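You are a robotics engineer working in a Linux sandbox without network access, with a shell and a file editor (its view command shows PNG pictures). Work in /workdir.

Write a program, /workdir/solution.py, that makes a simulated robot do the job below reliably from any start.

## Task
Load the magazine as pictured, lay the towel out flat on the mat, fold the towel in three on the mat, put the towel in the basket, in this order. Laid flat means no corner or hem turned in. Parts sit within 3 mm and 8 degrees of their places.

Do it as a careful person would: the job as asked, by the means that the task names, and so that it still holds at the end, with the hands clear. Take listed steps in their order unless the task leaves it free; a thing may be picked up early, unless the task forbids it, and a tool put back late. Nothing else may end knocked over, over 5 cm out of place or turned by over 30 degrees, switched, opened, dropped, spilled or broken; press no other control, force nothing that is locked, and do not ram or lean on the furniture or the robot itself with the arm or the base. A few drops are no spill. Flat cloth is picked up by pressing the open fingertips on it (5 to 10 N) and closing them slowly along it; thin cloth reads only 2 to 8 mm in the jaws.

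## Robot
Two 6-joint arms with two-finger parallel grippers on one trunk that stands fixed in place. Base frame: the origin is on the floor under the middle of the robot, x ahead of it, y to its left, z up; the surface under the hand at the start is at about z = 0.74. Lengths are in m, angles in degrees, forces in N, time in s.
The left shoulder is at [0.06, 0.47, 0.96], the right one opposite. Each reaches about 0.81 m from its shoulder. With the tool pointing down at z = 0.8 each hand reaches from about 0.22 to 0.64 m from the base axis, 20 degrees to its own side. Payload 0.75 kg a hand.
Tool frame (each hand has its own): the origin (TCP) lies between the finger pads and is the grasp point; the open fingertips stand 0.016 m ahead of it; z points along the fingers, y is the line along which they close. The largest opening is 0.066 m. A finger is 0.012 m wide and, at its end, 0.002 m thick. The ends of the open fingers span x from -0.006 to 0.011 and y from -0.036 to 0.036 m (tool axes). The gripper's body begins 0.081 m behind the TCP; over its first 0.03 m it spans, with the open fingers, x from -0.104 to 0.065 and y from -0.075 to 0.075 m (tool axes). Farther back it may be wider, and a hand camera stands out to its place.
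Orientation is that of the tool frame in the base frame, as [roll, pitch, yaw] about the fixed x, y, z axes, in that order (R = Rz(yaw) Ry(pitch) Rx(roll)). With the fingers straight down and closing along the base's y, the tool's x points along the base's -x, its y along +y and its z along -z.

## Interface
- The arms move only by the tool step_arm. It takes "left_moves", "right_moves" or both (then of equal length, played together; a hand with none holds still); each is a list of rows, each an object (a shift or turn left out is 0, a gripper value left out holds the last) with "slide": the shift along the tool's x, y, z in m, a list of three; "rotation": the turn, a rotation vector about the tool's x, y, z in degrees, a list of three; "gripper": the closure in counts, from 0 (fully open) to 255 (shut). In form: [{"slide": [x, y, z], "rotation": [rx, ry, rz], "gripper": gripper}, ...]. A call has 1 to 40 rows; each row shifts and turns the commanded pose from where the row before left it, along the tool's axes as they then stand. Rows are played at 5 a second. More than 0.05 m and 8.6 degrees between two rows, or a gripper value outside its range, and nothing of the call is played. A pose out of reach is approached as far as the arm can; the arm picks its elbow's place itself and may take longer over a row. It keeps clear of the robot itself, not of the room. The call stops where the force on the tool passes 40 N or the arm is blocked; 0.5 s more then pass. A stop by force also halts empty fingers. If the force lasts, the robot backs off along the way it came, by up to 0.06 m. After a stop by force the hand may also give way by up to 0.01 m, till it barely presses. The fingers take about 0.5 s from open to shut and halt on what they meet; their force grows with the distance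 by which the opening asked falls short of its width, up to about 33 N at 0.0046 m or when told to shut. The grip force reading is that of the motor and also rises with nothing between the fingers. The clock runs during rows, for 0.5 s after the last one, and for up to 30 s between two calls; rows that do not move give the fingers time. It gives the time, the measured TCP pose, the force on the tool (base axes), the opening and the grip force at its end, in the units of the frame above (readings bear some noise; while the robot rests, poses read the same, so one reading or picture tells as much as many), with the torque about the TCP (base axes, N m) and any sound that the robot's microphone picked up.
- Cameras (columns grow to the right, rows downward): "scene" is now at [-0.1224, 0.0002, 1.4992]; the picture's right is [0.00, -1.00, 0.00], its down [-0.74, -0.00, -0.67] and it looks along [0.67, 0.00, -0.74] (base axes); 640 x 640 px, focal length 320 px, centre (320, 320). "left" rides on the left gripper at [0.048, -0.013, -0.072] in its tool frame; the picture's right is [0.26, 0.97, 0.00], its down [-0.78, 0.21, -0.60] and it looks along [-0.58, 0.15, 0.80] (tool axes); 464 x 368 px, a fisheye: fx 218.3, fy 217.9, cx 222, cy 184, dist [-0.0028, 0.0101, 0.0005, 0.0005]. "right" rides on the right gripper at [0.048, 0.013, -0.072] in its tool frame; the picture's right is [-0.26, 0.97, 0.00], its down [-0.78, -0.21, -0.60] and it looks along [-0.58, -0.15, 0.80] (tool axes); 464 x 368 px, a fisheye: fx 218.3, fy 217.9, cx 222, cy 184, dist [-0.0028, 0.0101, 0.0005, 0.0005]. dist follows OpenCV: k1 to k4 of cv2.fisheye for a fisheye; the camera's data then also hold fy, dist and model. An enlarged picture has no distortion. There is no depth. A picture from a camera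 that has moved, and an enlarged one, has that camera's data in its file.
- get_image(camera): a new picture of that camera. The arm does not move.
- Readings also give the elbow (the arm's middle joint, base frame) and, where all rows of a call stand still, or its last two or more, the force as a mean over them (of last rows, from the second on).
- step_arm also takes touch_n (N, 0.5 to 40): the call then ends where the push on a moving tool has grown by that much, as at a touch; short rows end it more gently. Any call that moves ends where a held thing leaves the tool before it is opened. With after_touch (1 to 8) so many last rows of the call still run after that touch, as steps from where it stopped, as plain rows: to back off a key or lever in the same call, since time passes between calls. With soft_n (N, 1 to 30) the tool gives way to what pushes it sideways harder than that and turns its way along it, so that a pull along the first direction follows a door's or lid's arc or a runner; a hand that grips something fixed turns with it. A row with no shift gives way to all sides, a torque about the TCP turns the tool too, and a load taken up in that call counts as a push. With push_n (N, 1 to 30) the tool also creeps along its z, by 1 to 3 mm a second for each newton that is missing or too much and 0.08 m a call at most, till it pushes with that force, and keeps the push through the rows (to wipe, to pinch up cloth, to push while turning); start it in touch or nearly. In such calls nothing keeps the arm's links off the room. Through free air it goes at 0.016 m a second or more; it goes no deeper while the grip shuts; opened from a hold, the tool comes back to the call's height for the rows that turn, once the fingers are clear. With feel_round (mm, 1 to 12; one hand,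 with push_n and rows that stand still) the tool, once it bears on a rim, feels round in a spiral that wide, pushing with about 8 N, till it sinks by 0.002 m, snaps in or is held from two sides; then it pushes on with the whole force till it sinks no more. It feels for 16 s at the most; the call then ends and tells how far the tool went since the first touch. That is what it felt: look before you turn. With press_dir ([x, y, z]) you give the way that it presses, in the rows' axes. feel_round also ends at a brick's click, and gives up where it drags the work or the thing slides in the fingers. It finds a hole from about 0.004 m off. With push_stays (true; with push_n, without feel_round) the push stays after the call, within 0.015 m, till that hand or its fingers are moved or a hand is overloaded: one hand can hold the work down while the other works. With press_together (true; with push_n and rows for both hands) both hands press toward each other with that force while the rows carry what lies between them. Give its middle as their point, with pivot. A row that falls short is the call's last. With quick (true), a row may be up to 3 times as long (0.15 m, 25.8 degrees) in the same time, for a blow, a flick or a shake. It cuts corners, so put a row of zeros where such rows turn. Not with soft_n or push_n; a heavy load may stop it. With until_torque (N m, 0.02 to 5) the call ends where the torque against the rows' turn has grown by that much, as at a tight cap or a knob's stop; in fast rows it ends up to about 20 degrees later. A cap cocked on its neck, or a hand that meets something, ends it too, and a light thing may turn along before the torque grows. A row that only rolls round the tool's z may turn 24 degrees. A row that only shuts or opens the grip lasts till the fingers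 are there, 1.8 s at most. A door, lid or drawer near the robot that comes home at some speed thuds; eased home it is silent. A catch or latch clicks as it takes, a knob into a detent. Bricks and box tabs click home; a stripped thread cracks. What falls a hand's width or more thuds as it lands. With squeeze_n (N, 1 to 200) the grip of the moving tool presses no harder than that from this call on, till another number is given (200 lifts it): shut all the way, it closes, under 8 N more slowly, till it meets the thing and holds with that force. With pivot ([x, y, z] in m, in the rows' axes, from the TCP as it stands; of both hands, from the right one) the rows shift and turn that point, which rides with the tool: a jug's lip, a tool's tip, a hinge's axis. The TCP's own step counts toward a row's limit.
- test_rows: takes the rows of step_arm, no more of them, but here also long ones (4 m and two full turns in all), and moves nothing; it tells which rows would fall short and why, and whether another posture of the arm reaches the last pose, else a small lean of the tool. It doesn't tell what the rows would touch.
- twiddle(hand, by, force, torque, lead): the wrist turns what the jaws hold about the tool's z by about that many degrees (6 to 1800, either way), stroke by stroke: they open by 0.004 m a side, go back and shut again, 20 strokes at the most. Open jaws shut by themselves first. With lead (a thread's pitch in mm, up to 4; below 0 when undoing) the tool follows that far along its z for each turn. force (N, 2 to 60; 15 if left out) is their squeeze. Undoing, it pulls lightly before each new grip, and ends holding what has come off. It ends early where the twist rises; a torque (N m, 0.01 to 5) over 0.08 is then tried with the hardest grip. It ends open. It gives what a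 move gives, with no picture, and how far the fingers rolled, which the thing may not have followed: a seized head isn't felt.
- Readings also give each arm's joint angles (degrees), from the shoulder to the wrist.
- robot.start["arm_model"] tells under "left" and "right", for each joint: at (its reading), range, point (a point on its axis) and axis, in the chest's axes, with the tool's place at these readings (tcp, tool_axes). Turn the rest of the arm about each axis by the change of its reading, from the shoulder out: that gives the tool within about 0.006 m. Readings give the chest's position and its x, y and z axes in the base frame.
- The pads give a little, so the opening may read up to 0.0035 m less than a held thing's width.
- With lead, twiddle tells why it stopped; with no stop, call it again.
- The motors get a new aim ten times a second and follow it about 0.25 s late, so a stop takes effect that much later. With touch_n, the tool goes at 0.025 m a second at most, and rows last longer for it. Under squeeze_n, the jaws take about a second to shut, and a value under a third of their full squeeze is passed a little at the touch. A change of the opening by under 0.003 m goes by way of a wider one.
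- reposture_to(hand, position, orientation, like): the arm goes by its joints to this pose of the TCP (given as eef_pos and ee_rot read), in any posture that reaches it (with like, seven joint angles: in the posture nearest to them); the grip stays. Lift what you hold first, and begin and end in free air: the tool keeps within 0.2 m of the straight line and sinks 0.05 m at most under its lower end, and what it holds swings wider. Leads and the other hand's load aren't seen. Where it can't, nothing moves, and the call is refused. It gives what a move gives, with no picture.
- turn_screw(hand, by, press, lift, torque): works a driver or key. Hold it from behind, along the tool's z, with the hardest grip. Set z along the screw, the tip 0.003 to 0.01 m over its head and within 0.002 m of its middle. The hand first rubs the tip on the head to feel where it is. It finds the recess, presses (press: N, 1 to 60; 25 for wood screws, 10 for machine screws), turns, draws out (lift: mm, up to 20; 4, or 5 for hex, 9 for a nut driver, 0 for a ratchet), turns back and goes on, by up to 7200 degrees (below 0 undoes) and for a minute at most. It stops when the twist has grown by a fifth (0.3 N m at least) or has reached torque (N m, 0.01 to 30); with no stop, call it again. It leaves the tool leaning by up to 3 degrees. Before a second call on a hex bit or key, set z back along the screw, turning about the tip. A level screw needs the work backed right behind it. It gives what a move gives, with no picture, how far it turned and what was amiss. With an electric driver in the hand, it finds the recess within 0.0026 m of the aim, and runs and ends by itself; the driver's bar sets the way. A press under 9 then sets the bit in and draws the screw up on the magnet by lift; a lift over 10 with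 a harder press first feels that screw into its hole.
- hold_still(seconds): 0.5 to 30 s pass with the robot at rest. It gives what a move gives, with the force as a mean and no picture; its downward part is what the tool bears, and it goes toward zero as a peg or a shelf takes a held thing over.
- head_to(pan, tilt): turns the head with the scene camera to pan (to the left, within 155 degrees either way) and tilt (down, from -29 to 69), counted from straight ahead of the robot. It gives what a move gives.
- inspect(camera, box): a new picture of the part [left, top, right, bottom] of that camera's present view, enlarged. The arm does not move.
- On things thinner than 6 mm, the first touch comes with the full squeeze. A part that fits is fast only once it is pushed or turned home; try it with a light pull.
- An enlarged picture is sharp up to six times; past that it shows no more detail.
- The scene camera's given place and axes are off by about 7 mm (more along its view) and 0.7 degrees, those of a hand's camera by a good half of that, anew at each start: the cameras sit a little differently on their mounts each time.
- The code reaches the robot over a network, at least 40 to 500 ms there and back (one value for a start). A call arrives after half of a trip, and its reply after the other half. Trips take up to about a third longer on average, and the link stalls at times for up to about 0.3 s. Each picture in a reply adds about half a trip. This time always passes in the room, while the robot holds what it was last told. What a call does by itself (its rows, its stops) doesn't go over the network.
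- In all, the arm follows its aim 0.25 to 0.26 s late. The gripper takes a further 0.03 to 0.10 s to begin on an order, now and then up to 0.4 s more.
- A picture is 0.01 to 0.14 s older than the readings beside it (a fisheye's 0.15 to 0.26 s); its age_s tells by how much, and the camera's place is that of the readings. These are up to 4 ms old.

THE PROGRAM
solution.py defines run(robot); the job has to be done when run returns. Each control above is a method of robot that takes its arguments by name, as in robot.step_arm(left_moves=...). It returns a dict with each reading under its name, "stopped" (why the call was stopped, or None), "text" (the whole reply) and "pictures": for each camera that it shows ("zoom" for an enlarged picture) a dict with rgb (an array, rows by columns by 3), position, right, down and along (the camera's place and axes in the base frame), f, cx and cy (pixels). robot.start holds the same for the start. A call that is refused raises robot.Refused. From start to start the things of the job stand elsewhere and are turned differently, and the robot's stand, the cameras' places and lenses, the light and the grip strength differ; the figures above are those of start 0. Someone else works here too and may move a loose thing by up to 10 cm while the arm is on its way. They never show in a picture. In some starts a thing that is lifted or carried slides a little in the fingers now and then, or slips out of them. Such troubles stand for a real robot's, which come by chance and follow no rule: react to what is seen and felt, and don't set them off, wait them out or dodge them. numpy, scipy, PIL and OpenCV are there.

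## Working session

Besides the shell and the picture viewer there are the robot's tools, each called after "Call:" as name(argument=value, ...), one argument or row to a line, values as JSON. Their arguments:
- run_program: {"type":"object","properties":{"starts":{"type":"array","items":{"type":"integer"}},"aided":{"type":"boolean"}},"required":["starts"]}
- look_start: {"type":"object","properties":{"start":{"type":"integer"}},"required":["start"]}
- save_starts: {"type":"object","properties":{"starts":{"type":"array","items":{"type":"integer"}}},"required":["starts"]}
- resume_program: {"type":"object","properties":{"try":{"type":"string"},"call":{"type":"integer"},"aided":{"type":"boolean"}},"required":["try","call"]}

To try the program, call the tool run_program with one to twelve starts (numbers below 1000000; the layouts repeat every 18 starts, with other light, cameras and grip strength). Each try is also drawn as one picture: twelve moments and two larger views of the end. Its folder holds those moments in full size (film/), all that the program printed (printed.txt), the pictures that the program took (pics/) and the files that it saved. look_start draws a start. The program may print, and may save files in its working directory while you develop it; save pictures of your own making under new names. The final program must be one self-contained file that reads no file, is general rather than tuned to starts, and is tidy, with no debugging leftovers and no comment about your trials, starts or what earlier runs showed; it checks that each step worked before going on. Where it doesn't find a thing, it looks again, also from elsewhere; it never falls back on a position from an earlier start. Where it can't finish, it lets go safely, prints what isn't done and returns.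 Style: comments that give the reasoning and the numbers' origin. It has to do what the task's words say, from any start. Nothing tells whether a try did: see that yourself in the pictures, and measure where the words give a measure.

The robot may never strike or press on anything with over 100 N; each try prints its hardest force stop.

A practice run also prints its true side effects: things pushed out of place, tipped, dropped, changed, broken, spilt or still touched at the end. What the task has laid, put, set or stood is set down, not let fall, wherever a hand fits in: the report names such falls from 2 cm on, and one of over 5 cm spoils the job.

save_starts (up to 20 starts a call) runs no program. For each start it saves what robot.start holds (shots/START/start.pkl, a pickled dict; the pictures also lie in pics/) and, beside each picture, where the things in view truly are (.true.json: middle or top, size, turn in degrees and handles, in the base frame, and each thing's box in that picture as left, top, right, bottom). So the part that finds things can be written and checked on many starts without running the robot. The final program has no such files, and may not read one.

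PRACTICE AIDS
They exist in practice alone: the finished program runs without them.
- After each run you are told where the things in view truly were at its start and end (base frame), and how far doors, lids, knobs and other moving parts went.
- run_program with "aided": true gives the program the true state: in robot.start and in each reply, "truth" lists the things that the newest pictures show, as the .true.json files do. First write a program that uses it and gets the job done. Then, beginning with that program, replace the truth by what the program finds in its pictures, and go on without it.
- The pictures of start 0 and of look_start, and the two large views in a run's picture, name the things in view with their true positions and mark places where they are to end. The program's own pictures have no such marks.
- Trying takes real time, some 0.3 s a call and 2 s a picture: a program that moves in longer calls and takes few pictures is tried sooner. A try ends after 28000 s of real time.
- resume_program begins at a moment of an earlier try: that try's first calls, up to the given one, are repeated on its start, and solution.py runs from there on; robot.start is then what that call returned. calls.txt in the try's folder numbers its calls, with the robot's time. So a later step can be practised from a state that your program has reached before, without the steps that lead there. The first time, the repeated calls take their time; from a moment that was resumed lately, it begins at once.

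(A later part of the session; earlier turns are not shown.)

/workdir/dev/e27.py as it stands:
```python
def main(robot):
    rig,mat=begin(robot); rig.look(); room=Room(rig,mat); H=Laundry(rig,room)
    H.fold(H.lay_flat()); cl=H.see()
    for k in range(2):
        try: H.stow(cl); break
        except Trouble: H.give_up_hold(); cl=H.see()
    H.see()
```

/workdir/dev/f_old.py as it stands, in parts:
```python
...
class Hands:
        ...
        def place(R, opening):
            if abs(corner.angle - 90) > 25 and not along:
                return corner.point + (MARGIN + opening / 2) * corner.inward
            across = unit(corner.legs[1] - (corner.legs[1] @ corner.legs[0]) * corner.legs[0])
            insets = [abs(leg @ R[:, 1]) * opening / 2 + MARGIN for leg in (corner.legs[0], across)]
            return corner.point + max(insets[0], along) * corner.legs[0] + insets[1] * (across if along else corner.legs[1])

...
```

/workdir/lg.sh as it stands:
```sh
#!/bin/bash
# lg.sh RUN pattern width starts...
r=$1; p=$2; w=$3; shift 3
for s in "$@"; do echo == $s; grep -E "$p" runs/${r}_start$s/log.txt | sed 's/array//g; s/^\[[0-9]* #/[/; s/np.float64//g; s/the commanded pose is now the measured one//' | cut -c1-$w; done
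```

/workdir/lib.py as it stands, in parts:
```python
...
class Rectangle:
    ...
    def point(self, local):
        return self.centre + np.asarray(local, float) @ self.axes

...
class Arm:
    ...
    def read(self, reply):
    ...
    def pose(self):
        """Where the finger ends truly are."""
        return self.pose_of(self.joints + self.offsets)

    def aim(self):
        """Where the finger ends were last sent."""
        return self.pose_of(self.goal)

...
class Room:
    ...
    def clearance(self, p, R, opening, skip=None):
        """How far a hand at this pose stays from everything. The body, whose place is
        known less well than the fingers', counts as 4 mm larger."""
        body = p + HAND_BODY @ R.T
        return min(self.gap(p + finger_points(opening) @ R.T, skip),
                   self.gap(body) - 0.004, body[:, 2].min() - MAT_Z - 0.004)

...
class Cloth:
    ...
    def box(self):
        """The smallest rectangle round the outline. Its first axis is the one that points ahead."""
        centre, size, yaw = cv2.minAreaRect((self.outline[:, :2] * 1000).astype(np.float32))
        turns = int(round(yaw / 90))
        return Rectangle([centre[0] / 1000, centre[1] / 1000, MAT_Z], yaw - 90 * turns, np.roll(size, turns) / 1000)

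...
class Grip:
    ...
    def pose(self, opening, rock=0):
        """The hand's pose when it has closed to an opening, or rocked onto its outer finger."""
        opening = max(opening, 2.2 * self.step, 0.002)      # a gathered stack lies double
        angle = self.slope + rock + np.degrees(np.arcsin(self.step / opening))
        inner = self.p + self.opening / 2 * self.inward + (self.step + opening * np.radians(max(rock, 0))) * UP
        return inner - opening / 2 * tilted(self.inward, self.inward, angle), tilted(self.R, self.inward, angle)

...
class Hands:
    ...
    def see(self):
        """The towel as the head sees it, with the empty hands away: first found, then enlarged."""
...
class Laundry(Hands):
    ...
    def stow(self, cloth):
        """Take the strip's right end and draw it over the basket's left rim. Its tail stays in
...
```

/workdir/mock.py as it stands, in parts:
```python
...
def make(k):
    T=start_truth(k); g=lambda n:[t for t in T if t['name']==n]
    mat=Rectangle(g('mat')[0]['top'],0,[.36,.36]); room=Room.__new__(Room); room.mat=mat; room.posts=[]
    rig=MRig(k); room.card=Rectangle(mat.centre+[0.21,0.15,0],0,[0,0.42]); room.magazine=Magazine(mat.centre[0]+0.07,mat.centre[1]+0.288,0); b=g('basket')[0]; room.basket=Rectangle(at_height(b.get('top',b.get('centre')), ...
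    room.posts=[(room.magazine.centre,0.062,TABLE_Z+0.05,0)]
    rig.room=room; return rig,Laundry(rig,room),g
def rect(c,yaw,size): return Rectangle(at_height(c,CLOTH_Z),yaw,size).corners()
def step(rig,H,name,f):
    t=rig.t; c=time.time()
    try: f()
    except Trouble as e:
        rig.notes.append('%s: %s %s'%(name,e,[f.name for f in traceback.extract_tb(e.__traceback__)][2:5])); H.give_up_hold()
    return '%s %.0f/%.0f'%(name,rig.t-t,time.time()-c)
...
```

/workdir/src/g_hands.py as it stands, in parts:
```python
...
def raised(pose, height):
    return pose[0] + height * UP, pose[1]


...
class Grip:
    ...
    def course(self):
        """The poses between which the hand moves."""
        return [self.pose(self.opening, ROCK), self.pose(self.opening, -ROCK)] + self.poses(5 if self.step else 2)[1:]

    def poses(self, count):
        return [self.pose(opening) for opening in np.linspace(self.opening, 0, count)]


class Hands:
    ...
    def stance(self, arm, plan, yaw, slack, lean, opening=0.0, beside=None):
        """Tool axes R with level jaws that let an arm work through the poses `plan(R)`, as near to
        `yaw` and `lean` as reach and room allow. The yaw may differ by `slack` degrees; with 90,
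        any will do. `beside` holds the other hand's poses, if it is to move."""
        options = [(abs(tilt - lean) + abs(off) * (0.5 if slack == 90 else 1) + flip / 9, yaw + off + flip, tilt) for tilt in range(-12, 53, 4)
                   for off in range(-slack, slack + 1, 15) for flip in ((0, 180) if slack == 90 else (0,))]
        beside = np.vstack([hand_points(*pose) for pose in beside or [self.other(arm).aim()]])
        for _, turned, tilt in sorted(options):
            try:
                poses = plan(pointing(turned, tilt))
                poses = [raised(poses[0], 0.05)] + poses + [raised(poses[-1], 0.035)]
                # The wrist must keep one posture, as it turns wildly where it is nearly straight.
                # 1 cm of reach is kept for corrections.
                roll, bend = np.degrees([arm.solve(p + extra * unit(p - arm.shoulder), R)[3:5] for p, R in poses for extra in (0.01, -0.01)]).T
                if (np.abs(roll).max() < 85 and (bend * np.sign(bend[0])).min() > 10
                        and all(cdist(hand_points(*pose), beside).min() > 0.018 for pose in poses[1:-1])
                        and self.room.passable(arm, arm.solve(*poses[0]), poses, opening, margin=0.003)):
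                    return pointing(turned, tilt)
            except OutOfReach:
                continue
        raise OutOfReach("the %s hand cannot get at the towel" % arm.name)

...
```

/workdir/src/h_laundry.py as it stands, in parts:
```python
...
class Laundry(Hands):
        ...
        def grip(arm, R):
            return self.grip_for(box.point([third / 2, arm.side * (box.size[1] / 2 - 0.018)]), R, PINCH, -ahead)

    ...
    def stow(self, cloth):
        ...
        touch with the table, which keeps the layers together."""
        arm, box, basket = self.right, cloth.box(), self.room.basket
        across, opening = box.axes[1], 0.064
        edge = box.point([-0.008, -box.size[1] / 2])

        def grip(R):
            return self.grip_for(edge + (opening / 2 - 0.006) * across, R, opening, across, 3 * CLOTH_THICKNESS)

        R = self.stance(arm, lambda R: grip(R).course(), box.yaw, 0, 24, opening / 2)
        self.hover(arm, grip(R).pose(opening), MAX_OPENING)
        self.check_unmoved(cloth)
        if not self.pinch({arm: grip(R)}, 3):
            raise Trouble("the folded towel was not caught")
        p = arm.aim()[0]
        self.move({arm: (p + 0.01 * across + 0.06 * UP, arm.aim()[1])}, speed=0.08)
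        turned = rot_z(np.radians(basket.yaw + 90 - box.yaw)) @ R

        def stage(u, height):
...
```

```bash
cd /workdir && cat > t29.py <<'E'
from mock import *
import mock
k=5
rig,H,g=make(k)
p0=rig.play
def play(steps,persist=False):
    for st in steps:
        p0([st]); a=rig.right
        if a in st: print([f.name for f in traceback.extract_stack()][-4],np.degrees(a.goal).round(),a.aim()[0].round(3),round(rig.room.clearance(*a.pose(),a.opening)*1e3))
rig.play=play
rig.poly=rect(H.place.point([-0.095,0]),1,[.115,.296]); step(rig,H,'stow',lambda:H.stow(H.see()))
print(H.room.basket.centre,H.room.basket.yaw)
E
python3 t29.py | awk 'NR%2==0' | cut -c1-120 | head -90
```

```text
hover [-23. -28. 115.  -6.  92. -18.] [ 0.247 -0.575  1.055] 180
hover [-15. -25. 118. -12.  84.  -4.] [ 0.276 -0.573  1.032] 152
hover [ -6. -23. 121. -18.  76.  10.] [ 0.306 -0.561  1.01 ] 137
hover [  2. -20. 124. -23.  69.  23.] [ 0.336 -0.54   0.989] 144
hover [ 10. -17. 127. -29.  61.  37.] [ 0.362 -0.508  0.968] 141
hover [ 19. -14. 130. -35.  53.  51.] [ 0.382 -0.465  0.947] 121
hover [ 27. -11. 133. -41.  45.  65.] [ 0.39  -0.413  0.925] 110
hover [ 35.  -8. 136. -47.  38.  78.] [ 0.384 -0.356  0.902] 95
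hover [ 44.  -5. 139. -53.  30.  92.] [ 0.36  -0.299  0.877] 72
hover [ 52.  -2. 142. -59.  22. 106.] [ 0.319 -0.247  0.85 ] 35
travel [ 52.   2. 143. -70.  20. 118.] [ 0.319 -0.247  0.831] 35
travel [ 52.   6. 144. -83.  19. 131.] [ 0.319 -0.247  0.812] 35
travel [ 52.   8. 144. -89.  19. 138.] [ 0.319 -0.247  0.802] 35
press [ 52.   9. 144. -76.  15. 125.] [ 0.299 -0.249  0.787] 22
press [ 52.  10. 144. -62.  11. 112.] [ 0.281 -0.245  0.776] 11
press [ 52.  11. 145. -49.   8.  98.] [ 0.267 -0.237  0.769] 3
press [ 52.  11. 145. -35.   4.  85.] [ 0.259 -0.227  0.766] -2
press [ 52.  12. 145. -22.  -0.  72.] [ 0.258 -0.217  0.764] -3
press [ 51.  13. 145.  -8.  -4.  58.] [ 0.262 -0.21   0.765] -1
press [ 51.  14. 145.   5.  -8.  45.] [ 0.272 -0.207  0.765] 5
press [ 51.  15. 145.  19. -12.  31.] [ 0.285 -0.209  0.766] 13
press [ 51.  16. 145.  33. -15.  18.] [ 0.3   -0.219  0.765] 22
press [ 51.  17. 146.  46. -19.   5.] [ 0.314 -0.236  0.763] 23
press [ 51.  17. 146.  53. -21.  -2.] [ 0.319 -0.247  0.762] 25
press [ 51.  18. 146.  52. -21.  -1.] [ 0.319 -0.247  0.76 ] 24
press [ 51.  18. 146.  51. -22.   0.] [ 0.319 -0.247  0.758] 24
press [ 51.  19. 146.  50. -22.   1.] [ 0.319 -0.247  0.756] 24
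level [ 52.  19. 144.  61. -22. -10.] [ 0.319 -0.247  0.756] 24
level [ 54.  19. 143.  73. -22. -22.] [ 0.319 -0.248  0.756] 24
pinch [ 53.  19. 143.  69. -22. -18.] [ 0.319 -0.248  0.755] 24
pinch [ 53.  20. 144.  62. -22. -10.] [ 0.319 -0.244  0.754] 24
pinch [ 52.  20. 144.  53. -22.  -1.] [ 0.319 -0.238  0.754] 24
pinch [ 52.  20. 145.  45. -23.   7.] [ 0.319 -0.234  0.754] 24
pinch [ 52.  20. 145.  45. -23.   7.] [ 0.319 -0.234  0.754] 24
pinch [ 51.  20. 146.  35. -24.  18.] [ 0.319 -0.231  0.754] 24
pinch [ 49.  21. 147.  25. -27.  28.] [ 0.319 -0.229  0.754] 19
pinch [ 47.  22. 148.  14. -31.  39.] [ 0.319 -0.226  0.754] 11
pinch [ 47.  22. 148.  14. -31.  39.] [ 0.319 -0.226  0.754] 11
pinch [ 47.  22. 148.  14. -31.  39.] [ 0.319 -0.226  0.754] 10
pinch [ 47.  22. 148.  14. -31.  39.] [ 0.319 -0.226  0.754] 10
pinch [ 47.  20. 148.  15. -29.  38.] [ 0.319 -0.226  0.764] 20
pinch [ 47.  17. 149.  17. -26.  36.] [ 0.319 -0.226  0.774] 25
stow [ 48.   9. 148.  25. -19.  28.] [ 0.319 -0.221  0.804] 35
stow [ 49.   3. 147.  44. -12.   9.] [ 0.319 -0.216  0.834] 35
stow [ 52.   2. 142.  31.  -1.  21.] [ 0.295 -0.175  0.843] 24
stow [ 54.   1. 137.  18.  10.  33.] [ 0.274 -0.154  0.852] 21
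stow [ 56.   1. 132.   4.  21.  45.] [ 0.265 -0.149  0.862] 39
stow [ 59.   0. 127.  -9.  32.  57.] [ 0.27  -0.155  0.877] 59
stow [ 61.  -0. 122. -22.  43.  69.] [ 0.29  -0.165  0.903] 80
stow [ 63.  -1. 117. -36.  54.  82.] [ 0.318 -0.176  0.944] 107
stow [ 62.  -1. 109. -33.  59.  75.] [ 0.334 -0.171  0.983] 134
stow [ 60.  -2. 102. -31.  65.  69.] [ 0.346 -0.17   1.024] 161
stow [ 58.  -2.  95. -29.  71.  63.] [ 0.355 -0.173  1.064] 189
stow [ 54.  -1.  90. -26.  73.  56.] [ 0.377 -0.183  1.083] 208
stow [ 47.   1.  87. -22.  71.  48.] [ 0.416 -0.201  1.082] 226
stow [ 40.   3.  85. -19.  68.  39.] [ 0.456 -0.225  1.082] 245
stow [ 32.   5.  82. -15.  66.  31.] [ 0.494 -0.255  1.083] 250
stow [ 25.   7.  79. -12.  64.  23.] [ 0.531 -0.291  1.084] 232
stow [ 25.   7.  79. -12.  64.  23.] [ 0.531 -0.291  1.084] 232
stow [ 25.   7.  79. -12.  64.  23.] [ 0.531 -0.291  1.084] 232
stow [ 25.   7.  85. -13.  58.  24.] [ 0.531 -0.291  1.051] 218
stow [ 25.   8.  91. -13.  52.  26.] [ 0.531 -0.291  1.019] 204
stow [ 20.   6.  95. -11.  48.  20.] [ 0.534 -0.327  1.007] 196
stow [15.  5. 99. -8. 44. 14.] [ 0.537 -0.363  0.994] 188
stow [  9.   5. 102.  -4.  41.   6.] [ 0.541 -0.399  0.982] 198
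stow [  4.   6. 103.   1.  39.  -2.] [ 0.544 -0.434  0.969] 186
stow [ -1.   8. 105.   6.  35. -10.] [ 0.547 -0.467  0.948] 164
stow [ -6.  10. 106.  11.  32. -19.] [ 0.549 -0.5    0.926] 143
stow [-11.  13. 106.  17.  30. -28.] [ 0.552 -0.533  0.905] 122
stow [-15.  17. 106.  23.  28. -37.] [ 0.555 -0.562  0.879] 96
stow [-18.  22. 106.  29.  25. -46.] [ 0.557 -0.586  0.849] 66
stow [-21.  27. 104.  36.  24. -56.] [ 0.559 -0.61   0.819] 47
stow [-24.  31. 102.  40.  23. -63.] [ 0.561 -0.631  0.796] 36
stow [-26.  35.  99.  44.  23. -69.] [ 0.563 -0.652  0.774] 25
let_go [-25.  37. 101.  48.  21. -72.] [ 0.562 -0.642  0.76 ] 18
let_go [-25.  38. 101.  50.  20. -75.] [ 0.562 -0.642  0.752] 15
let_go [-25.  38. 101.  50.  20. -75.] [ 0.562 -0.642  0.752] 15
rise [-25.  34. 101.  44.  22. -68.] [ 0.562 -0.642  0.778] 25
[ 0.564 -0.529  0.74 ] -85.0
```

```bash
cd /workdir && python3 - <<'E'
p='src/g_hands.py'; s=open(p).read()
s=s.replace("""                poses = [raised(poses[0], 0.05)] + poses + [raised(poses[-1], 0.035)]
""","""                poses = [raised(poses[1], 0.05), raised(poses[0], 0.05)] + poses + [raised(poses[-1], 0.035)]
""").replace("for pose in poses[1:-1])","for pose in poses[2:-1])")
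open(p,'w').write(s)
p='src/h_laundry.py'; s=open(p).read()
s=s.replace("""        R = self.stance(arm, lambda R: grip(R).course(), box.yaw, 0, 24, opening / 2)
""","""        R = self.stance(arm, lambda R: grip(R).course() + [raised(grip(R).pose(0), 0.1)], box.yaw, 0, 24, opening / 2)
""")
open(p,'w').write(s)
E
./build.sh dev/tr_tow.py dev/e27.py; ./mk.sh 300 | grep -v '\[\]'; python3 t29.py | awk 'NR%3==0' | cut -c1-120 | sed -n 5,24p
```

```text
undefined STATE 2246
press [ 37.  13. 130.  13.  28.  25.] [ 0.319 -0.247  0.786] 77
press [ 35.  18. 131.  22.  22.  15.] [ 0.319 -0.247  0.759] 77
press [ 35.  19. 131.  22.  21.  15.] [ 0.319 -0.247  0.755] 75
press [ 35.  19. 131.  23.  21.  14.] [ 0.319 -0.247  0.753] 74
level [ 39.  20. 128.   6.  25.  32.] [ 0.319 -0.248  0.754] 76
pinch [ 38.  20. 129.  11.  23.  27.] [ 0.319 -0.248  0.751] 76
pinch [ 37.  20. 130.  22.  21.  16.] [ 0.319 -0.238  0.751] 73
pinch [ 36.  20. 131.  30.  20.   8.] [ 0.319 -0.234  0.751] 68
pinch [ 35.  20. 132.  42.  19.  -4.] [ 0.319 -0.231  0.751] 63
pinch [ 32.  21. 133.  61.  20. -25.] [ 0.319 -0.228  0.751] 54
pinch [ 31.  21. 134.  71.  21. -36.] [ 0.319 -0.226  0.751] 48
pinch [ 31.  21. 134.  71.  21. -36.] [ 0.319 -0.226  0.751] 47
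pinch [ 31.  21. 134.  71.  21. -36.] [ 0.319 -0.226  0.751] 47
pinch [ 31.  17. 134.  62.  23. -26.] [ 0.319 -0.226  0.771] 67
stow [ 32.  10. 132.  46.  28.  -7.] [ 0.319 -0.219  0.816] 77
stow [ 37.   7. 124.  31.  40.  11.] [ 0.31  -0.191  0.855] 76
stow [ 44.   7. 112.  14.  55.  31.] [ 0.306 -0.176  0.893] 99
stow [ 50.   7. 100.  -3.  70.  50.] [ 0.318 -0.176  0.944] 127
stow [48.  9. 87. -3. 82. 48.] [ 0.341 -0.169  1.004] 158
stow [46. 10. 73. -3. 94. 45.] [ 0.355 -0.172  1.064] 192
```

Call:
run_program(
  starts=[0,2,4,5,9,12],
  aided=true,
)

```text
start 0: the program ran to its end; ended at 595 s after 267 calls; force stops 0; side effects: none; picture: runs/041_start0/film.png
truly, at the start (base frame, m): plain weld tip middle [0.448, 0.213, 0.751], turned 18.0 degrees; plain weld tip middle [0.493, 0.367, 0.751], turned -99.0 degrees; plain weld tip middle [0.407, 0.33, 0.751], turned 72.0 degrees; plain weld tip middle [0.455, 0.5, 0.751], turned 86.0 degrees; plain weld tip middle [0.417, 0.292, 0.751], turned 19.0 degrees; coated weld tip middle [0.507, 0.185, 0.751], turned -117.0 degrees; coated weld tip middle [0.344, 0.35, 0.751], turned -109.0 degrees; coated weld tip middle [0.396, 0.485, 0.751], turned -16.0 degrees; coated weld tip middle [0.432, 0.372, 0.751], turned 55.0 degrees; coated weld tip middle [0.478, 0.319, 0.751], turned 169.0 degrees; magazine cover middle [0.62, 0.415, 0.75], turned 9.0 degrees; towel middle [0.464, -0.33, 0.759], its own corners [[0.489, -0.303, 0.741], [0.511, -0.411, 0.741], [0.496, -0.441, 0.748], [0.361, -0.245, 0.741]], 35% lying open; mat top [0.52, -0.025, 0.744], turned -90.0 degrees; basket top [0.672, -0.422, 0.744], turned -93.0 degrees
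truly, at the end (base frame, m): plain weld tip middle [0.448, 0.213, 0.751], turned 18.0 degrees; plain weld tip middle [0.493, 0.367, 0.751], turned -99.0 degrees; plain weld tip middle [0.407, 0.33, 0.751], turned 72.0 degrees; plain weld tip middle [0.455, 0.5, 0.751], turned 86.0 degrees; plain weld tip middle [0.417, 0.292, 0.751], turned 19.0 degrees; coated weld tip middle [0.507, 0.185, 0.751], turned -117.0 degrees; coated weld tip middle [0.344, 0.35, 0.751], turned -109.0 degrees; coated weld tip middle [0.396, 0.485, 0.751], turned -16.0 degrees; coated weld tip middle [0.432, 0.372, 0.751], turned 55.0 degrees; coated weld tip middle [0.478, 0.319, 0.751], turned 169.0 degrees; magazine cover middle [0.62, 0.415, 0.75], turned 9.0 degrees; towel middle [0.551, -0.03, 0.745], its own corners [[0.638, 0.119, 0.759], [0.398, 0.109, 0.745], [0.416, -0.185, 0.745], [0.654, -0.173, 0.747]], 91% lying open; mat top [0.52, -0.025, 0.744], turned -90.0 degrees; basket top [0.672, -0.422, 0.744], turned -93.0 degrees
EXC SystemError('limit') ['lay_flat', 'g']
wall 1461

start 2: the program ran to its end; ended at 378 s after 216 calls; force stops 0; side effects: none; picture: runs/041_start2/film.png
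truly, at the start (base frame, m): plain weld tip middle [0.353, 0.07, 0.751], turned 127.0 degrees; plain weld tip middle [0.391, 0.183, 0.751], turned -98.0 degrees; plain weld tip middle [0.344, 0.342, 0.751], turned -110.0 degrees; plain weld tip middle [0.34, 0.113, 0.751], turned 18.0 degrees; plain weld tip middle [0.462, 0.268, 0.751], turned 86.0 degrees; coated weld tip middle [0.299, 0.155, 0.751], turned 98.0 degrees; coated weld tip middle [0.442, 0.042, 0.751], turned -164.0 degrees; coated weld tip middle [0.31, 0.06, 0.751], turned -6.0 degrees; coated weld tip middle [0.344, 0.159, 0.751], turned 90.0 degrees; coated weld tip middle [0.615, 0.192, 0.751], turned 85.0 degrees; magazine cover middle [0.57, 0.309, 0.75], turned 13.0 degrees; towel middle [0.374, -0.55, 0.758], its own corners [[0.44, -0.538, 0.741], [0.385, -0.653, 0.742], [0.353, -0.672, 0.768], [0.353, -0.489, 0.741]], 34% lying open; mat top [0.47, -0.175, 0.744], turned -90.0 degrees; basket top [0.651, -0.55, 0.744], turned -95.0 degrees
truly, at the end (base frame, m): plain weld tip middle [0.353, 0.07, 0.751], turned 127.0 degrees; plain weld tip middle [0.391, 0.183, 0.751], turned -98.0 degrees; plain weld tip middle [0.344, 0.342, 0.751], turned -110.0 degrees; plain weld tip middle [0.34, 0.113, 0.751], turned 18.0 degrees; plain weld tip middle [0.462, 0.268, 0.751], turned 86.0 degrees; coated weld tip middle [0.299, 0.155, 0.751], turned 98.0 degrees; coated weld tip middle [0.442, 0.042, 0.751], turned -164.0 degrees; coated weld tip middle [0.31, 0.06, 0.751], turned -6.0 degrees; coated weld tip middle [0.344, 0.159, 0.751], turned 90.0 degrees; magazine cover middle [0.57, 0.309, 0.75], turned 13.0 degrees; towel middle [0.65, -0.562, 0.75], its own corners [[0.733, -0.401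, 0.746], [0.611, -0.646, 0.745], [0.658, -0.704, 0.751], [0.674, -0.433, 0.749]], 46% lying open; mat top [0.47, -0.175, 0.744], turned -90.0 degrees; basket top [0.651, -0.55, 0.744], turned -95.0 degrees
wall 1008

start 4: the program ran to its end; ended at 387 s after 204 calls; force stops 0; side effects: none; picture: runs/041_start4/film.png
truly, at the start (base frame, m): plain weld tip middle [0.481, 0.337, 0.751], turned -141.0 degrees; plain weld tip middle [0.431, 0.247, 0.751], turned 91.0 degrees; plain weld tip middle [0.353, 0.518, 0.751], turned -9.0 degrees; plain weld tip middle [0.606, 0.483, 0.751], turned -155.0 degrees; plain weld tip middle [0.369, 0.361, 0.751], turned 0.0 degrees; coated weld tip middle [0.643, 0.438, 0.751], turned -155.0 degrees; coated weld tip middle [0.434, 0.323, 0.751], turned 5.0 degrees; coated weld tip middle [0.469, 0.423, 0.751], turned -52.0 degrees; coated weld tip middle [0.489, 0.287, 0.751], turned 59.0 degrees; coated weld tip middle [0.368, 0.27, 0.751], turned -109.0 degrees; magazine cover middle [0.56, 0.587, 0.75], turned 166.0 degrees; towel middle [0.432, -0.29, 0.757], its own corners [[0.434, -0.263, 0.741], [0.479, -0.368, 0.741], [0.487, -0.38, 0.785], [0.339, -0.237, 0.741]], 31% lying open; mat top [0.52, 0.025, 0.744], turned -90.0 degrees; basket top [0.755, -0.368, 0.744], turned -97.0 degrees
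truly, at the end (base frame, m): plain weld tip middle [0.481, 0.337, 0.751], turned -141.0 degrees; plain weld tip middle [0.431, 0.247, 0.751], turned 91.0 degrees; plain weld tip middle [0.353, 0.518, 0.751], turned -9.0 degrees; plain weld tip middle [0.369, 0.361, 0.751], turned 0.0 degrees; coated weld tip middle [0.434, 0.323, 0.751], turned 5.0 degrees; coated weld tip middle [0.489, 0.287, 0.751], turned 59.0 degrees; coated weld tip middle [0.368, 0.27, 0.751], turned -109.0 degrees; magazine cover middle [0.56, 0.587, 0.75], turned 166.0 degrees; towel middle [0.759, -0.383, 0.749], its own corners [[0.791, -0.247, 0.76], [0.76, -0.229, 0.745], [0.693, -0.512, 0.745], [0.748, -0.529, 0.77]], 34% lying open; mat top [0.52, 0.025, 0.744], turned -90.0 degrees; basket top [0.755, -0.368, 0.744], turned -97.0 degrees
wall 1039

start 5: the program ran to its end; ended at 598 s after 321 calls; force stops 0; side effects: none; picture: runs/041_start5/film.png
truly, at the start (base frame, m): plain weld tip middle [0.389, 0.132, 0.751], turned -145.0 degrees; plain weld tip middle [0.304, 0.164, 0.751], turned 139.0 degrees; plain weld tip middle [0.282, 0.103, 0.751], turned 98.0 degrees; plain weld tip middle [0.272, 0.254, 0.751], turned -67.0 degrees; plain weld tip middle [0.345, 0.191, 0.751], turned 173.0 degrees; coated weld tip middle [0.348, 0.143, 0.751], turned -19.0 degrees; coated weld tip middle [0.336, 0.352, 0.751], turned 48.0 degrees; coated weld tip middle [0.281, 0.217, 0.751], turned 81.0 degrees; coated weld tip middle [0.283, 0.3, 0.751], turned -116.0 degrees; coated weld tip middle [0.33, 0.309, 0.751], turned 51.0 degrees; magazine cover middle [0.489, 0.378, 0.75], turned -173.0 degrees; towel middle [0.385, -0.507, 0.76], its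 own corners [[0.385, -0.482, 0.741], [0.403, -0.596, 0.741], [0.406, -0.61, 0.743], [0.316, -0.433, 0.745]], 29% lying open; mat top [0.42, -0.125, 0.744], turned -90.0 degrees; basket top [0.564, -0.529, 0.744], turned -85.0 degrees
truly, at the end (base frame, m): plain weld tip middle [0.389, 0.132, 0.751], turned -145.0 degrees; plain weld tip middle [0.304, 0.164, 0.751], turned 139.0 degrees; plain weld tip middle [0.282, 0.103, 0.751], turned 98.0 degrees; plain weld tip middle [0.272, 0.254, 0.751], turned -67.0 degrees; plain weld tip middle [0.345, 0.191, 0.751], turned 173.0 degrees; coated weld tip middle [0.348, 0.143, 0.751], turned -19.0 degrees; coated weld tip middle [0.336, 0.352, 0.751], turned 48.0 degrees; coated weld tip middle [0.281, 0.217, 0.751], turned 81.0 degrees; coated weld tip middle [0.283, 0.3, 0.751], turned -116.0 degrees; coated weld tip middle [0.33, 0.309, 0.751], turned 51.0 degrees; magazine cover middle [0.489, 0.378, 0.75], turned -173.0 degrees; towel middle [0.41, -0.12, 0.75], its own corners [[0.273, 0.025, 0.745], [0.344, -0.188, 0.745], [0.482, -0.264, 0.767], [0.456, -0.008, 0.747]], 64% lying open; mat top [0.42, -0.125, 0.744], turned -90.0 degrees; basket top [0.564, -0.529, 0.744], turned -85.0 degrees
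Trying again, as no corner of the towel was found.
EXC SystemError('limit') ['lay_flat', 'g']
wall 1831

start 9: the program ran to its end; ended at 481 s after 273 calls; force stops 0; side effects: none; picture: runs/041_start9/film.png
truly, at the start (base frame, m): plain weld tip middle [0.314, 0.238, 0.751], turned 111.0 degrees; plain weld tip middle [0.317, 0.282, 0.751], turned -37.0 degrees; plain weld tip middle [0.281, 0.539, 0.751], turned -37.0 degrees; plain weld tip middle [0.491, 0.401, 0.751], turned 167.0 degrees; plain weld tip middle [0.395, 0.302, 0.751], turned -171.0 degrees; coated weld tip middle [0.389, 0.246, 0.751], turned -81.0 degrees; coated weld tip middle [0.532, 0.379, 0.751], turned 155.0 degrees; coated weld tip middle [0.416, 0.404, 0.751], turned -46.0 degrees; coated weld tip middle [0.337, 0.358, 0.751], turned -165.0 degrees; coated weld tip middle [0.29, 0.338, 0.751], turned -124.0 degrees; magazine cover middle [0.654, 0.415, 0.75], turned -61.0 degrees; towel middle [0.388, -0.425, 0.758], its own corners [[0.4, -0.396, 0.745], [0.428, -0.503, 0.741], [0.435, -0.525, 0.743], [0.286, -0.363, 0.743]], 31% lying open; mat top [0.47, -0.025, 0.744], turned -90.0 degrees; basket top [0.738, -0.393, 0.744], turned -103.0 degrees
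truly, at the end (base frame, m): plain weld tip middle [0.314, 0.238, 0.751], turned 111.0 degrees; plain weld tip middle [0.317, 0.282, 0.751], turned -37.0 degrees; plain weld tip middle [0.281, 0.539, 0.751], turned -37.0 degrees; plain weld tip middle [0.491, 0.401, 0.751], turned 167.0 degrees; plain weld tip middle [0.395, 0.302, 0.751], turned -171.0 degrees; coated weld tip middle [0.389, 0.246, 0.751], turned -81.0 degrees; coated weld tip middle [0.416, 0.404, 0.751], turned -46.0 degrees; coated weld tip middle [0.337, 0.358, 0.751], turned -165.0 degrees; coated weld tip middle [0.29, 0.338, 0.751], turned -124.0 degrees; magazine cover middle [0.654, 0.415, 0.75], turned -61.0 degrees; towel middle [0.735, -0.419, 0.752], its own corners [[0.826, -0.312, 0.745], [0.715, -0.553, 0.771], [0.67, -0.53, 0.751], [0.741, -0.314, 0.745]], 33% lying open; mat top [0.47, -0.025, 0.744], turned -90.0 degrees; basket top [0.738, -0.393, 0.744], turned -103.0 degrees
wall 1272

start 12: the program ran to its end; ended at 342 s after 183 calls; force stops 0; side effects: none; picture: runs/041_start12/film.png
truly, at the start (base frame, m): plain weld tip middle [0.592, 0.374, 0.751], turned -171.0 degrees; plain weld tip middle [0.618, 0.328, 0.751], turned 44.0 degrees; plain weld tip middle [0.461, 0.468, 0.751], turned 170.0 degrees; plain weld tip middle [0.562, 0.465, 0.751], turned 171.0 degrees; plain weld tip middle [0.515, 0.436, 0.751], turned 6.0 degrees; coated weld tip middle [0.436, 0.27, 0.751], turned 121.0 degrees; coated weld tip middle [0.478, 0.231, 0.751], turned -17.0 degrees; coated weld tip middle [0.412, 0.15, 0.751], turned -105.0 degrees; coated weld tip middle [0.428, 0.228, 0.751], turned -52.0 degrees; coated weld tip middle [0.45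, 0.352, 0.751], turned -47.0 degrees; magazine cover middle [0.699, 0.447, 0.75], turned -59.0 degrees; towel middle [0.484, -0.377, 0.758], its own corners [[0.477, -0.354, 0.741], [0.525, -0.459, 0.741], [0.521, -0.489, 0.747], [0.403, -0.283, 0.741]], 32% lying open; mat top [0.57, -0.075, 0.744], turned -90.0 degrees; basket top [0.686, -0.462, 0.744], turned -89.0 degrees
truly, at the end (base frame, m): plain weld tip middle [0.592, 0.374, 0.751], turned -171.0 degrees; plain weld tip middle [0.618, 0.328, 0.751], turned 44.0 degrees; plain weld tip middle [0.461, 0.468, 0.751], turned 170.0 degrees; plain weld tip middle [0.562, 0.465, 0.751], turned 171.0 degrees; plain weld tip middle [0.515, 0.436, 0.751], turned 6.0 degrees; coated weld tip middle [0.436, 0.27, 0.751], turned 121.0 degrees; coated weld tip middle [0.478, 0.231, 0.751], turned -17.0 degrees; coated weld tip middle [0.412, 0.15, 0.751], turned -105.0 degrees; coated weld tip middle [0.428, 0.228, 0.751], turned -52.0 degrees; coated weld tip middle [0.45, 0.352, 0.751], turned -47.0 degrees; magazine cover middle [0.699, 0.447, 0.75], turned -59.0 degrees; towel middle [0.681, -0.437, 0.757], its own corners [[0.716, -0.36, 0.75], [0.661, -0.327, 0.766], [0.61, -0.433, 0.776], [0.668, -0.618, 0.76]], 35% lying open; mat top [0.57, -0.075, 0.744], turned -90.0 degrees; basket top [0.686, -0.462, 0.744], turned -89.0 degrees
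wall 911
```

```bash
cd /workdir; ./lg.sh 041 "STEP|TROUBLE|see|truth" 175 0 2 4 9 12 | awk '/truth/{t=$NF; next} {print $0, ($0~/see/? "T="t:"")}'
```

```text
== 0 
[51 v25] see area 0.36 box [ 462.8 -343.1] [222.4 195.6] -2 (358,-242) 89° 101/104 d-0.07 | (455,-248) 129° 4/100 d1.44 | (476,-263) 167° 51/4 d1.34 | (571,-330) 153° 4/47 d0. T=0.35
[51 v25] STEP open_out 
[67 v28] see area 0.40 box [ 449.  -163.4] [165.1 376.8] -10 (375,-103) 100° 34/17 d0.66 | (558,8) 58° 61/94 d0.54 | (474,-341) 87° 35/37 d0.29 | (454,-331) 18° 33/33 d0.96 |  T=0.39
[93 v32] see area 0.51 box [518.4  -3.3] [218.4 371.4] -1 (409,18) 100° 127/58 d0.14 | (592,180) 123° 27/32 d1.10 | (613,180) 99° 47/27 d0.92 | (629,143) 138° 72/34 d0.73 | (6 T=0.49
[120 v36] see area 0.89 box [495.4 -18.6] [278.8 295.7] -1 (630,124) 84° 107/274 | (631,-166) 79° 246/73 | (362,-163) 91° 220/240 | (360,129) 88° 275/287 flat False out -17 T=0.9
[120 v36] STEP wipe 
[136 v38] see area 0.89 box [545.  -27.1] [275.6 298.1] 3 (672,126) 87° 142/272 | (688,-168) 82° 274/82 | (419,-174) 92° 199/254 | (403,113) 90° 273/279 flat False out -10 T=0.9
[136 v38] STEP lay_again 
[174 v43] see area 0.89 box [487.  -22.3] [274.7 297.2] -1 (625,123) 82° 86/274 | (619,-171) 85° 145/259 | (359,-167) 94° 131/235 | (357,122) 92° 273/203 flat False out -10 T=0.89
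[174 v43] STEP wipe 
[190 v45] see area 0.89 box [538.  -31.4] [274.1 299. ] 2 (670,120) 81° 67/270 | (677,-176) 84° 153/203 | (414,-177) 94° 135/268 | (402,110) 92° 270/138 flat False out -20 T=0.9
[190 v45] STEP lay_again 
[229 v50] see area 0.91 box [492.9 -19.5] [274.  298.2] -0 (629,128) 84° 120/142 | (627,-167) 84° 273/77 | (357,-166) 89° 263/272 | (359,128) 91° 276/237 flat False out -16 T=0.91
[229 v50] STEP wipe 
[245 v52] see area 0.91 box [542.5 -27.3] [275.5 299.9] 3 (666,127) 88° 163/269 | (686,-169) 83° 276/87 | (415,-181) 90° 298/275 | (399,112) 90° 271/268 flat False out -12 T=0.92
[245 v52] STEP smooth 
[267 v54] see area 0.91 box [542.2 -27.8] [274.8 300.2] 3 (664,127) 89° 214/268 | (687,-169) 83° 275/81 | (416,-181) 90° 299/275 | (397,110) 90° 270/295 flat False out -12 T=0.91
[267 v54] STEP smooth 
[267 v54] STEP lay_again 
    H.fold(H.lay_flat()); cl=H.see() T=0.91
== 2 
[51 v25] see area 0.35 box [ 367.1 -577.3] [164.4 224.6] 33 (375,-706) 65° 84/45 d0.21 | (284,-497) 130° 58/61 d1.10 | (369,-456) 114° 49/76 d1.00 | (465,-642) 39° 38/35 d1.41 T=0.34
[51 v25] STEP open_out 
[68 v28] see area 0.38 box [ 395.4 -242.4] [133.3 390. ] -1 (417,-431) 78° 18/13 d0.46 | (439,-48) 88° 43/90 d0.12 | (444,-413) 94° 16/29 d0.34 | (435,-438) 23° 4/27 d1.10 T=0.4
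[92 v32] see area 0.54 box [ 511.2 -166.8] [270.8 296.1] 42 (313,-147) 88° 240/172 d-0.09 | (516,24) 101° 59/4 d0.21 | (552,-17) 117° 48/55 d0.56 | (543,-308) 163° 4/4 d1.41 | T=0.54
[120 v36] see area 0.87 box [ 414.2 -161.9] [270.  299.1] 0 (547,-14) 83° 169/272 | (546,-309) 85° 257/158 | (294,-310) 94° 109/256 | (279,-18) 89° 270/156 flat False out 18 T=0.84
[120 v36] STEP wipe 
[137 v38] see area 0.90 box [ 441.3 -171.2] [274.3 298.9] 6 (562,-14) 87° 133/274 | (590,-303) 87° 270/233 | (326,-327) 92° 126/268 | (293,-35) 89° 272/99 flat False out 4 T=0.9
[137 v38] STEP smooth 
[159 v40] see area 0.99 box [ 460.8 -170.4] [311.3 295. ] 5 (603,-15) 79° 91/156 | (618,-302) 77° 54/36 | (326,-327) 92° 125/297 | (299,-36) 87° 305/38 flat True out -1 T=0.99
[159 v40] STEP fold 
[192 v43] see area 0.32 box [ 353.4 -182. ] [ 98.6 302.4] 6 (324,-336) 88° 304/59 d0.52 | (289,-40) 89° 100/303 d-0.03 | (385,-28) 88° 291/98 d0.06 | (415,-326) 87° 82/304 d0. T=0.35
[192 v43] STEP stow 
[216 v47] see area 0.40 box [ 686.8 -576.1] [134.3 324. ] -5 (685,-732) 110° 4/4 d0.87 | (607,-731) 77° 300/64 d0.41 | (632,-437) 101° 91/301 d0.24 | (744,-418) 104° 30/4 d1.4 T=0.46
== 4 
[51 v25] see area 0.32 box [ 422.7 -308.2] [215.9 170.6] -10 (344,-232) 173° 4/65 d1.32 | (335,-235) 148° 28/36 d1.02 | (346,-219) 110° 56/18 d0.61 | (475,-231) 138° 37/69 d1. T=0.31
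[51 v25] STEP open_out 
[67 v28] see area 0.36 box [ 468.2 -224.1] [156.9 279.7] -3 (389,-359) 92° 73/62 d0.01 | (395,-128) 99° 117/69 d0.61 | (514,-87) 127° 36/28 d1.23 | (553,-99) 85° 57/4 d1.19 |  T=0.33
[88 v31] see area 0.36 box [ 460.1 -165.4] [137.5 362.2] -0 (393,-13) 114° 67/45 d0.55 | (451,15) 89° 108/65 d-0.07 | (529,-106) 133° 4/60 d0.60 | (474,-346) 59° 4/39 d1.04 T=0.36
[113 v35] see area 0.49 box [524.5  55.5] [216.8 353.1] -3 (417,80) 87° 119/101 d-0.04 | (518,148) 151° 42/4 d1.55 | (559,214) 114° 56/41 d0.69 | (610,227) 89° 48/53 d0.31 | ( T=0.43
[141 v39] see area 0.88 box [489.3  37.1] [288.1 299.3] 2 (615,177) 89° 186/161 | (638,-104) 40° 41/4 | (354,-115) 90° 247/207 | (348,179) 89° 271/184 flat False out -8 T=0.9
[141 v39] STEP wipe 
[157 v41] see area 0.97 box [516.7  33.4] [302.9 298.2] -2 (673,177) 86° 4/276 | (650,-101) 70° 4/80 | (365,-109) 90° 247/217 | (375,186) 89° 159/194 flat True out -20 T=0.95
[157 v41] STEP fold 
[181 v44] see area 0.37 box [430.1  35.2] [117.5 302.2] -2 (372,-109) 92° 234/98 d1.30 | (381,184) 91° 100/178 d0.94 | (489,182) 90° 4/40 d0.98 | (468,-115) 90° 98/66 d0.77 T=0.32
[181 v44] STEP stow 
[204 v48] see area 0.31 box [ 764.5 -386.1] [102.6 307. ] -11 (774,-544) 89° 45/4 d1.46 | (701,-522) 82° 222/45 d0.22 | (758,-229) 96° 90/94 d0.34 | (842,-251) 92° 111/88 d0.3 T=0.34
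== 9 
[51 v25] see area 0.30 box [ 389.1 -445.4] [184.3 192.1] 12 (289,-369) 89° 55/88 d0.13 | (364,-352) 133° 92/27 d1.21 | (481,-436) 161° 4/71 d1.24 | (481,-460) 101° 50/4 d0.69  T=0.31
[51 v25] STEP open_out 
[68 v28] see area 0.42 box [ 402.2 -156.2] [134.6 386.7] -10 (323,-212) 125° 69/144 d0.45 | (345,-137) 140° 27/4 d1.80 | (353,-47) 125° 129/83 d0.71 | (450,31) 86° 46/75 d0.01 T=0.42
[106 v33] see area 0.61 box [520.1 -14.2] [277.7 295.7] -44 (321,-24) 90° 155/175 d-0.08 | (531,172) 78° 33/96 d0.22 | (579,133) 89° 50/28 d0.21 | (555,-177) 104° 43/37 d0.61 T=0.61
[134 v37] see area 0.86 box [442.8 -34.6] [268.1 298. ] 3 (564,117) 90° 155/197 | (569,-175) 78° 39/76 | (333,-189) 90° 177/204 | (303,102) 86° 231/47 flat False out -11 T=0.84
[134 v37] STEP wipe 
[150 v39] see area 0.88 box [483.6 -26.8] [270.5 297.8] 2 (612,124) 88° 220/269 | (621,-163) 87° 72/4 | (365,-179) 90° 197/232 | (347,115) 88° 269/47 flat False out -25 T=0.88
[150 v39] STEP lay_again 
[188 v44] see area 0.89 box [444.6 -37.3] [275.2 300.9] 2 (575,114) 81° 4/276 | (568,-179) 88° 257/86 | (315,-192) 89° 299/255 | (304,103) 90° 274/298 flat False out -12 T=0.88
[188 v44] STEP wipe 
[204 v46] see area 1.00 box [468.6 -35.5] [303.  299.1] 1 (608,109) 114° 33/49 | (619,-169) 88° 138/80 | (323,-187) 88° 298/264 | (316,107) 90° 273/297 flat False out -23 T=0.99
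[204 v46] STEP smooth 
[223 v48] see area 1.00 box [467.9 -35.8] [301.7 298.7] 2 (612,109) 96° 179/49 | (620,-174) 89° 297/198 | (323,-187) 89° 297/298 | (316,106) 90° 282/292 flat True out -23 T=1.0
[223 v48] STEP fold 
[247 v51] see area 0.33 box [372.5 -37.5] [111.7 303. ] 0 (341,-187) 101° 77/82 d0.35 | (317,109) 88° 98/260 d0.05 | (427,108) 102° 243/33 d0.55 | (419,-188) 88° 83/175 d0.05 T=0.33
[247 v51] STEP stow 
[273 v55] see area 0.31 box [ 760.1 -426. ] [112.9 292.7] -17 (711,-543) 124° 29/4 d0.65 | (675,-540) 90° 82/29 d0.28 | (705,-447) 3° 32/38 d1.02 | (695,-457) 13° 198/25 d0.88 T=0.33
== 12 
[51 v25] see area 0.32 box [ 461.6 -385.9] [224.6 173.6] -38 (398,-284) 86° 90/120 d0.03 | (488,-304) 129° 27/92 d1.01 | (528,-327) 133° 41/35 d0.99 | (579,-385) 155° 4/38 d0. T=0.32
[51 v25] STEP open_out 
[67 v28] see area 0.61 box [ 533.7 -180. ] [213.1 374.5] 23 (393,-106) 120° 83/58 d0.52 | (504,10) 89° 165/128 d-0.08 | (540,-366) 154° 18/179 d1.15 | (522,-387) 83° 38/4 d0.6 T=0.6
[91 v32] see area 0.57 box [608.5 -41.5] [287.8 301.8] 43 (401,-30) 87° 228/182 d-0.04 | (632,142) 76° 29/52 d0.57 | (649,-205) 178° 4/4 d1.29 | (641,-216) 91° 65/4 d0.44 T=0.52
[119 v36] see area 0.91 box [515.6 -40.7] [277.6 299.1] -3 (660,101) 82° 96/275 | (642,-193) 40° 4/142 | (375,-182) 90° 204/255 | (386,112) 86° 278/50 flat False out 16 T=0.91
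[119 v36] STEP wipe 
[135 v38] see area 1.02 box [543. -43.] [310.  299.2] -2 (701,92) 82° 61/127 | (691,-198) 84° 78/214 | (387,-184) 90° 223/301 | (397,109) 86° 296/71 flat True out 8 T=1.0
[135 v38] STEP fold 
[159 v41] see area 0.35 box [444.2 -39. ] [107.4 303.5] -2 (391,-184) 94° 149/96 d0.55 | (397,109) 90° 109/282 d1.43 | (501,109) 89° 234/104 d0.07 | (484,-190) 90° 97/195 d0.2 T=0.33
[159 v41] STEP stow 
[183 v45] see area 0.34 box [ 712.4 -470.7] [132.5 325.1] 1 (684,-633) 74° 35/29 d1.92 | (643,-312) 83° 76/50 d0.64 | (774,-343) 111° 42/82 d0.42 | (702,-554) 62° 27/32 d1.38  T=0.35
```

```bash
cd /workdir && cat sh.py; python3 sh.py 041 0,2,4,9,12 9 210 see
```

```text
import sys
from dv import *
# usage: sh.py RUN starts cols w who,... [first] [last]
run=sys.argv[1]; starts=sys.argv[2].split(','); cols=int(sys.argv[3]); w=int(sys.argv[4]); whos=sys.argv[5].split(',')
first=int(sys.argv[6]) if len(sys.argv)>6 else 0; last=int(sys.argv[7]) if len(sys.argv)>7 else None
ims=[]
for s in starts:
    r=f'{run}_start{s}'; V=[v for v in views(r) if any(x in v.who for x in whos) and not ('see' in v.who and 'look' in v.who)]
    for v in V:
        t=[t for t in (v.truth or []) if t['name']=='towel']
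        if t: mark(v,np.array(t[0]['own_corners'])+shift_of(r),r=5)
    out=V[first:last]
    ims+=out+[np.zeros((10,10,3),np.uint8)]*(-len(out)%cols if len(starts)<7 and len(out)>2 else 0)
sheet(ims,cols=cols,w=w)
```

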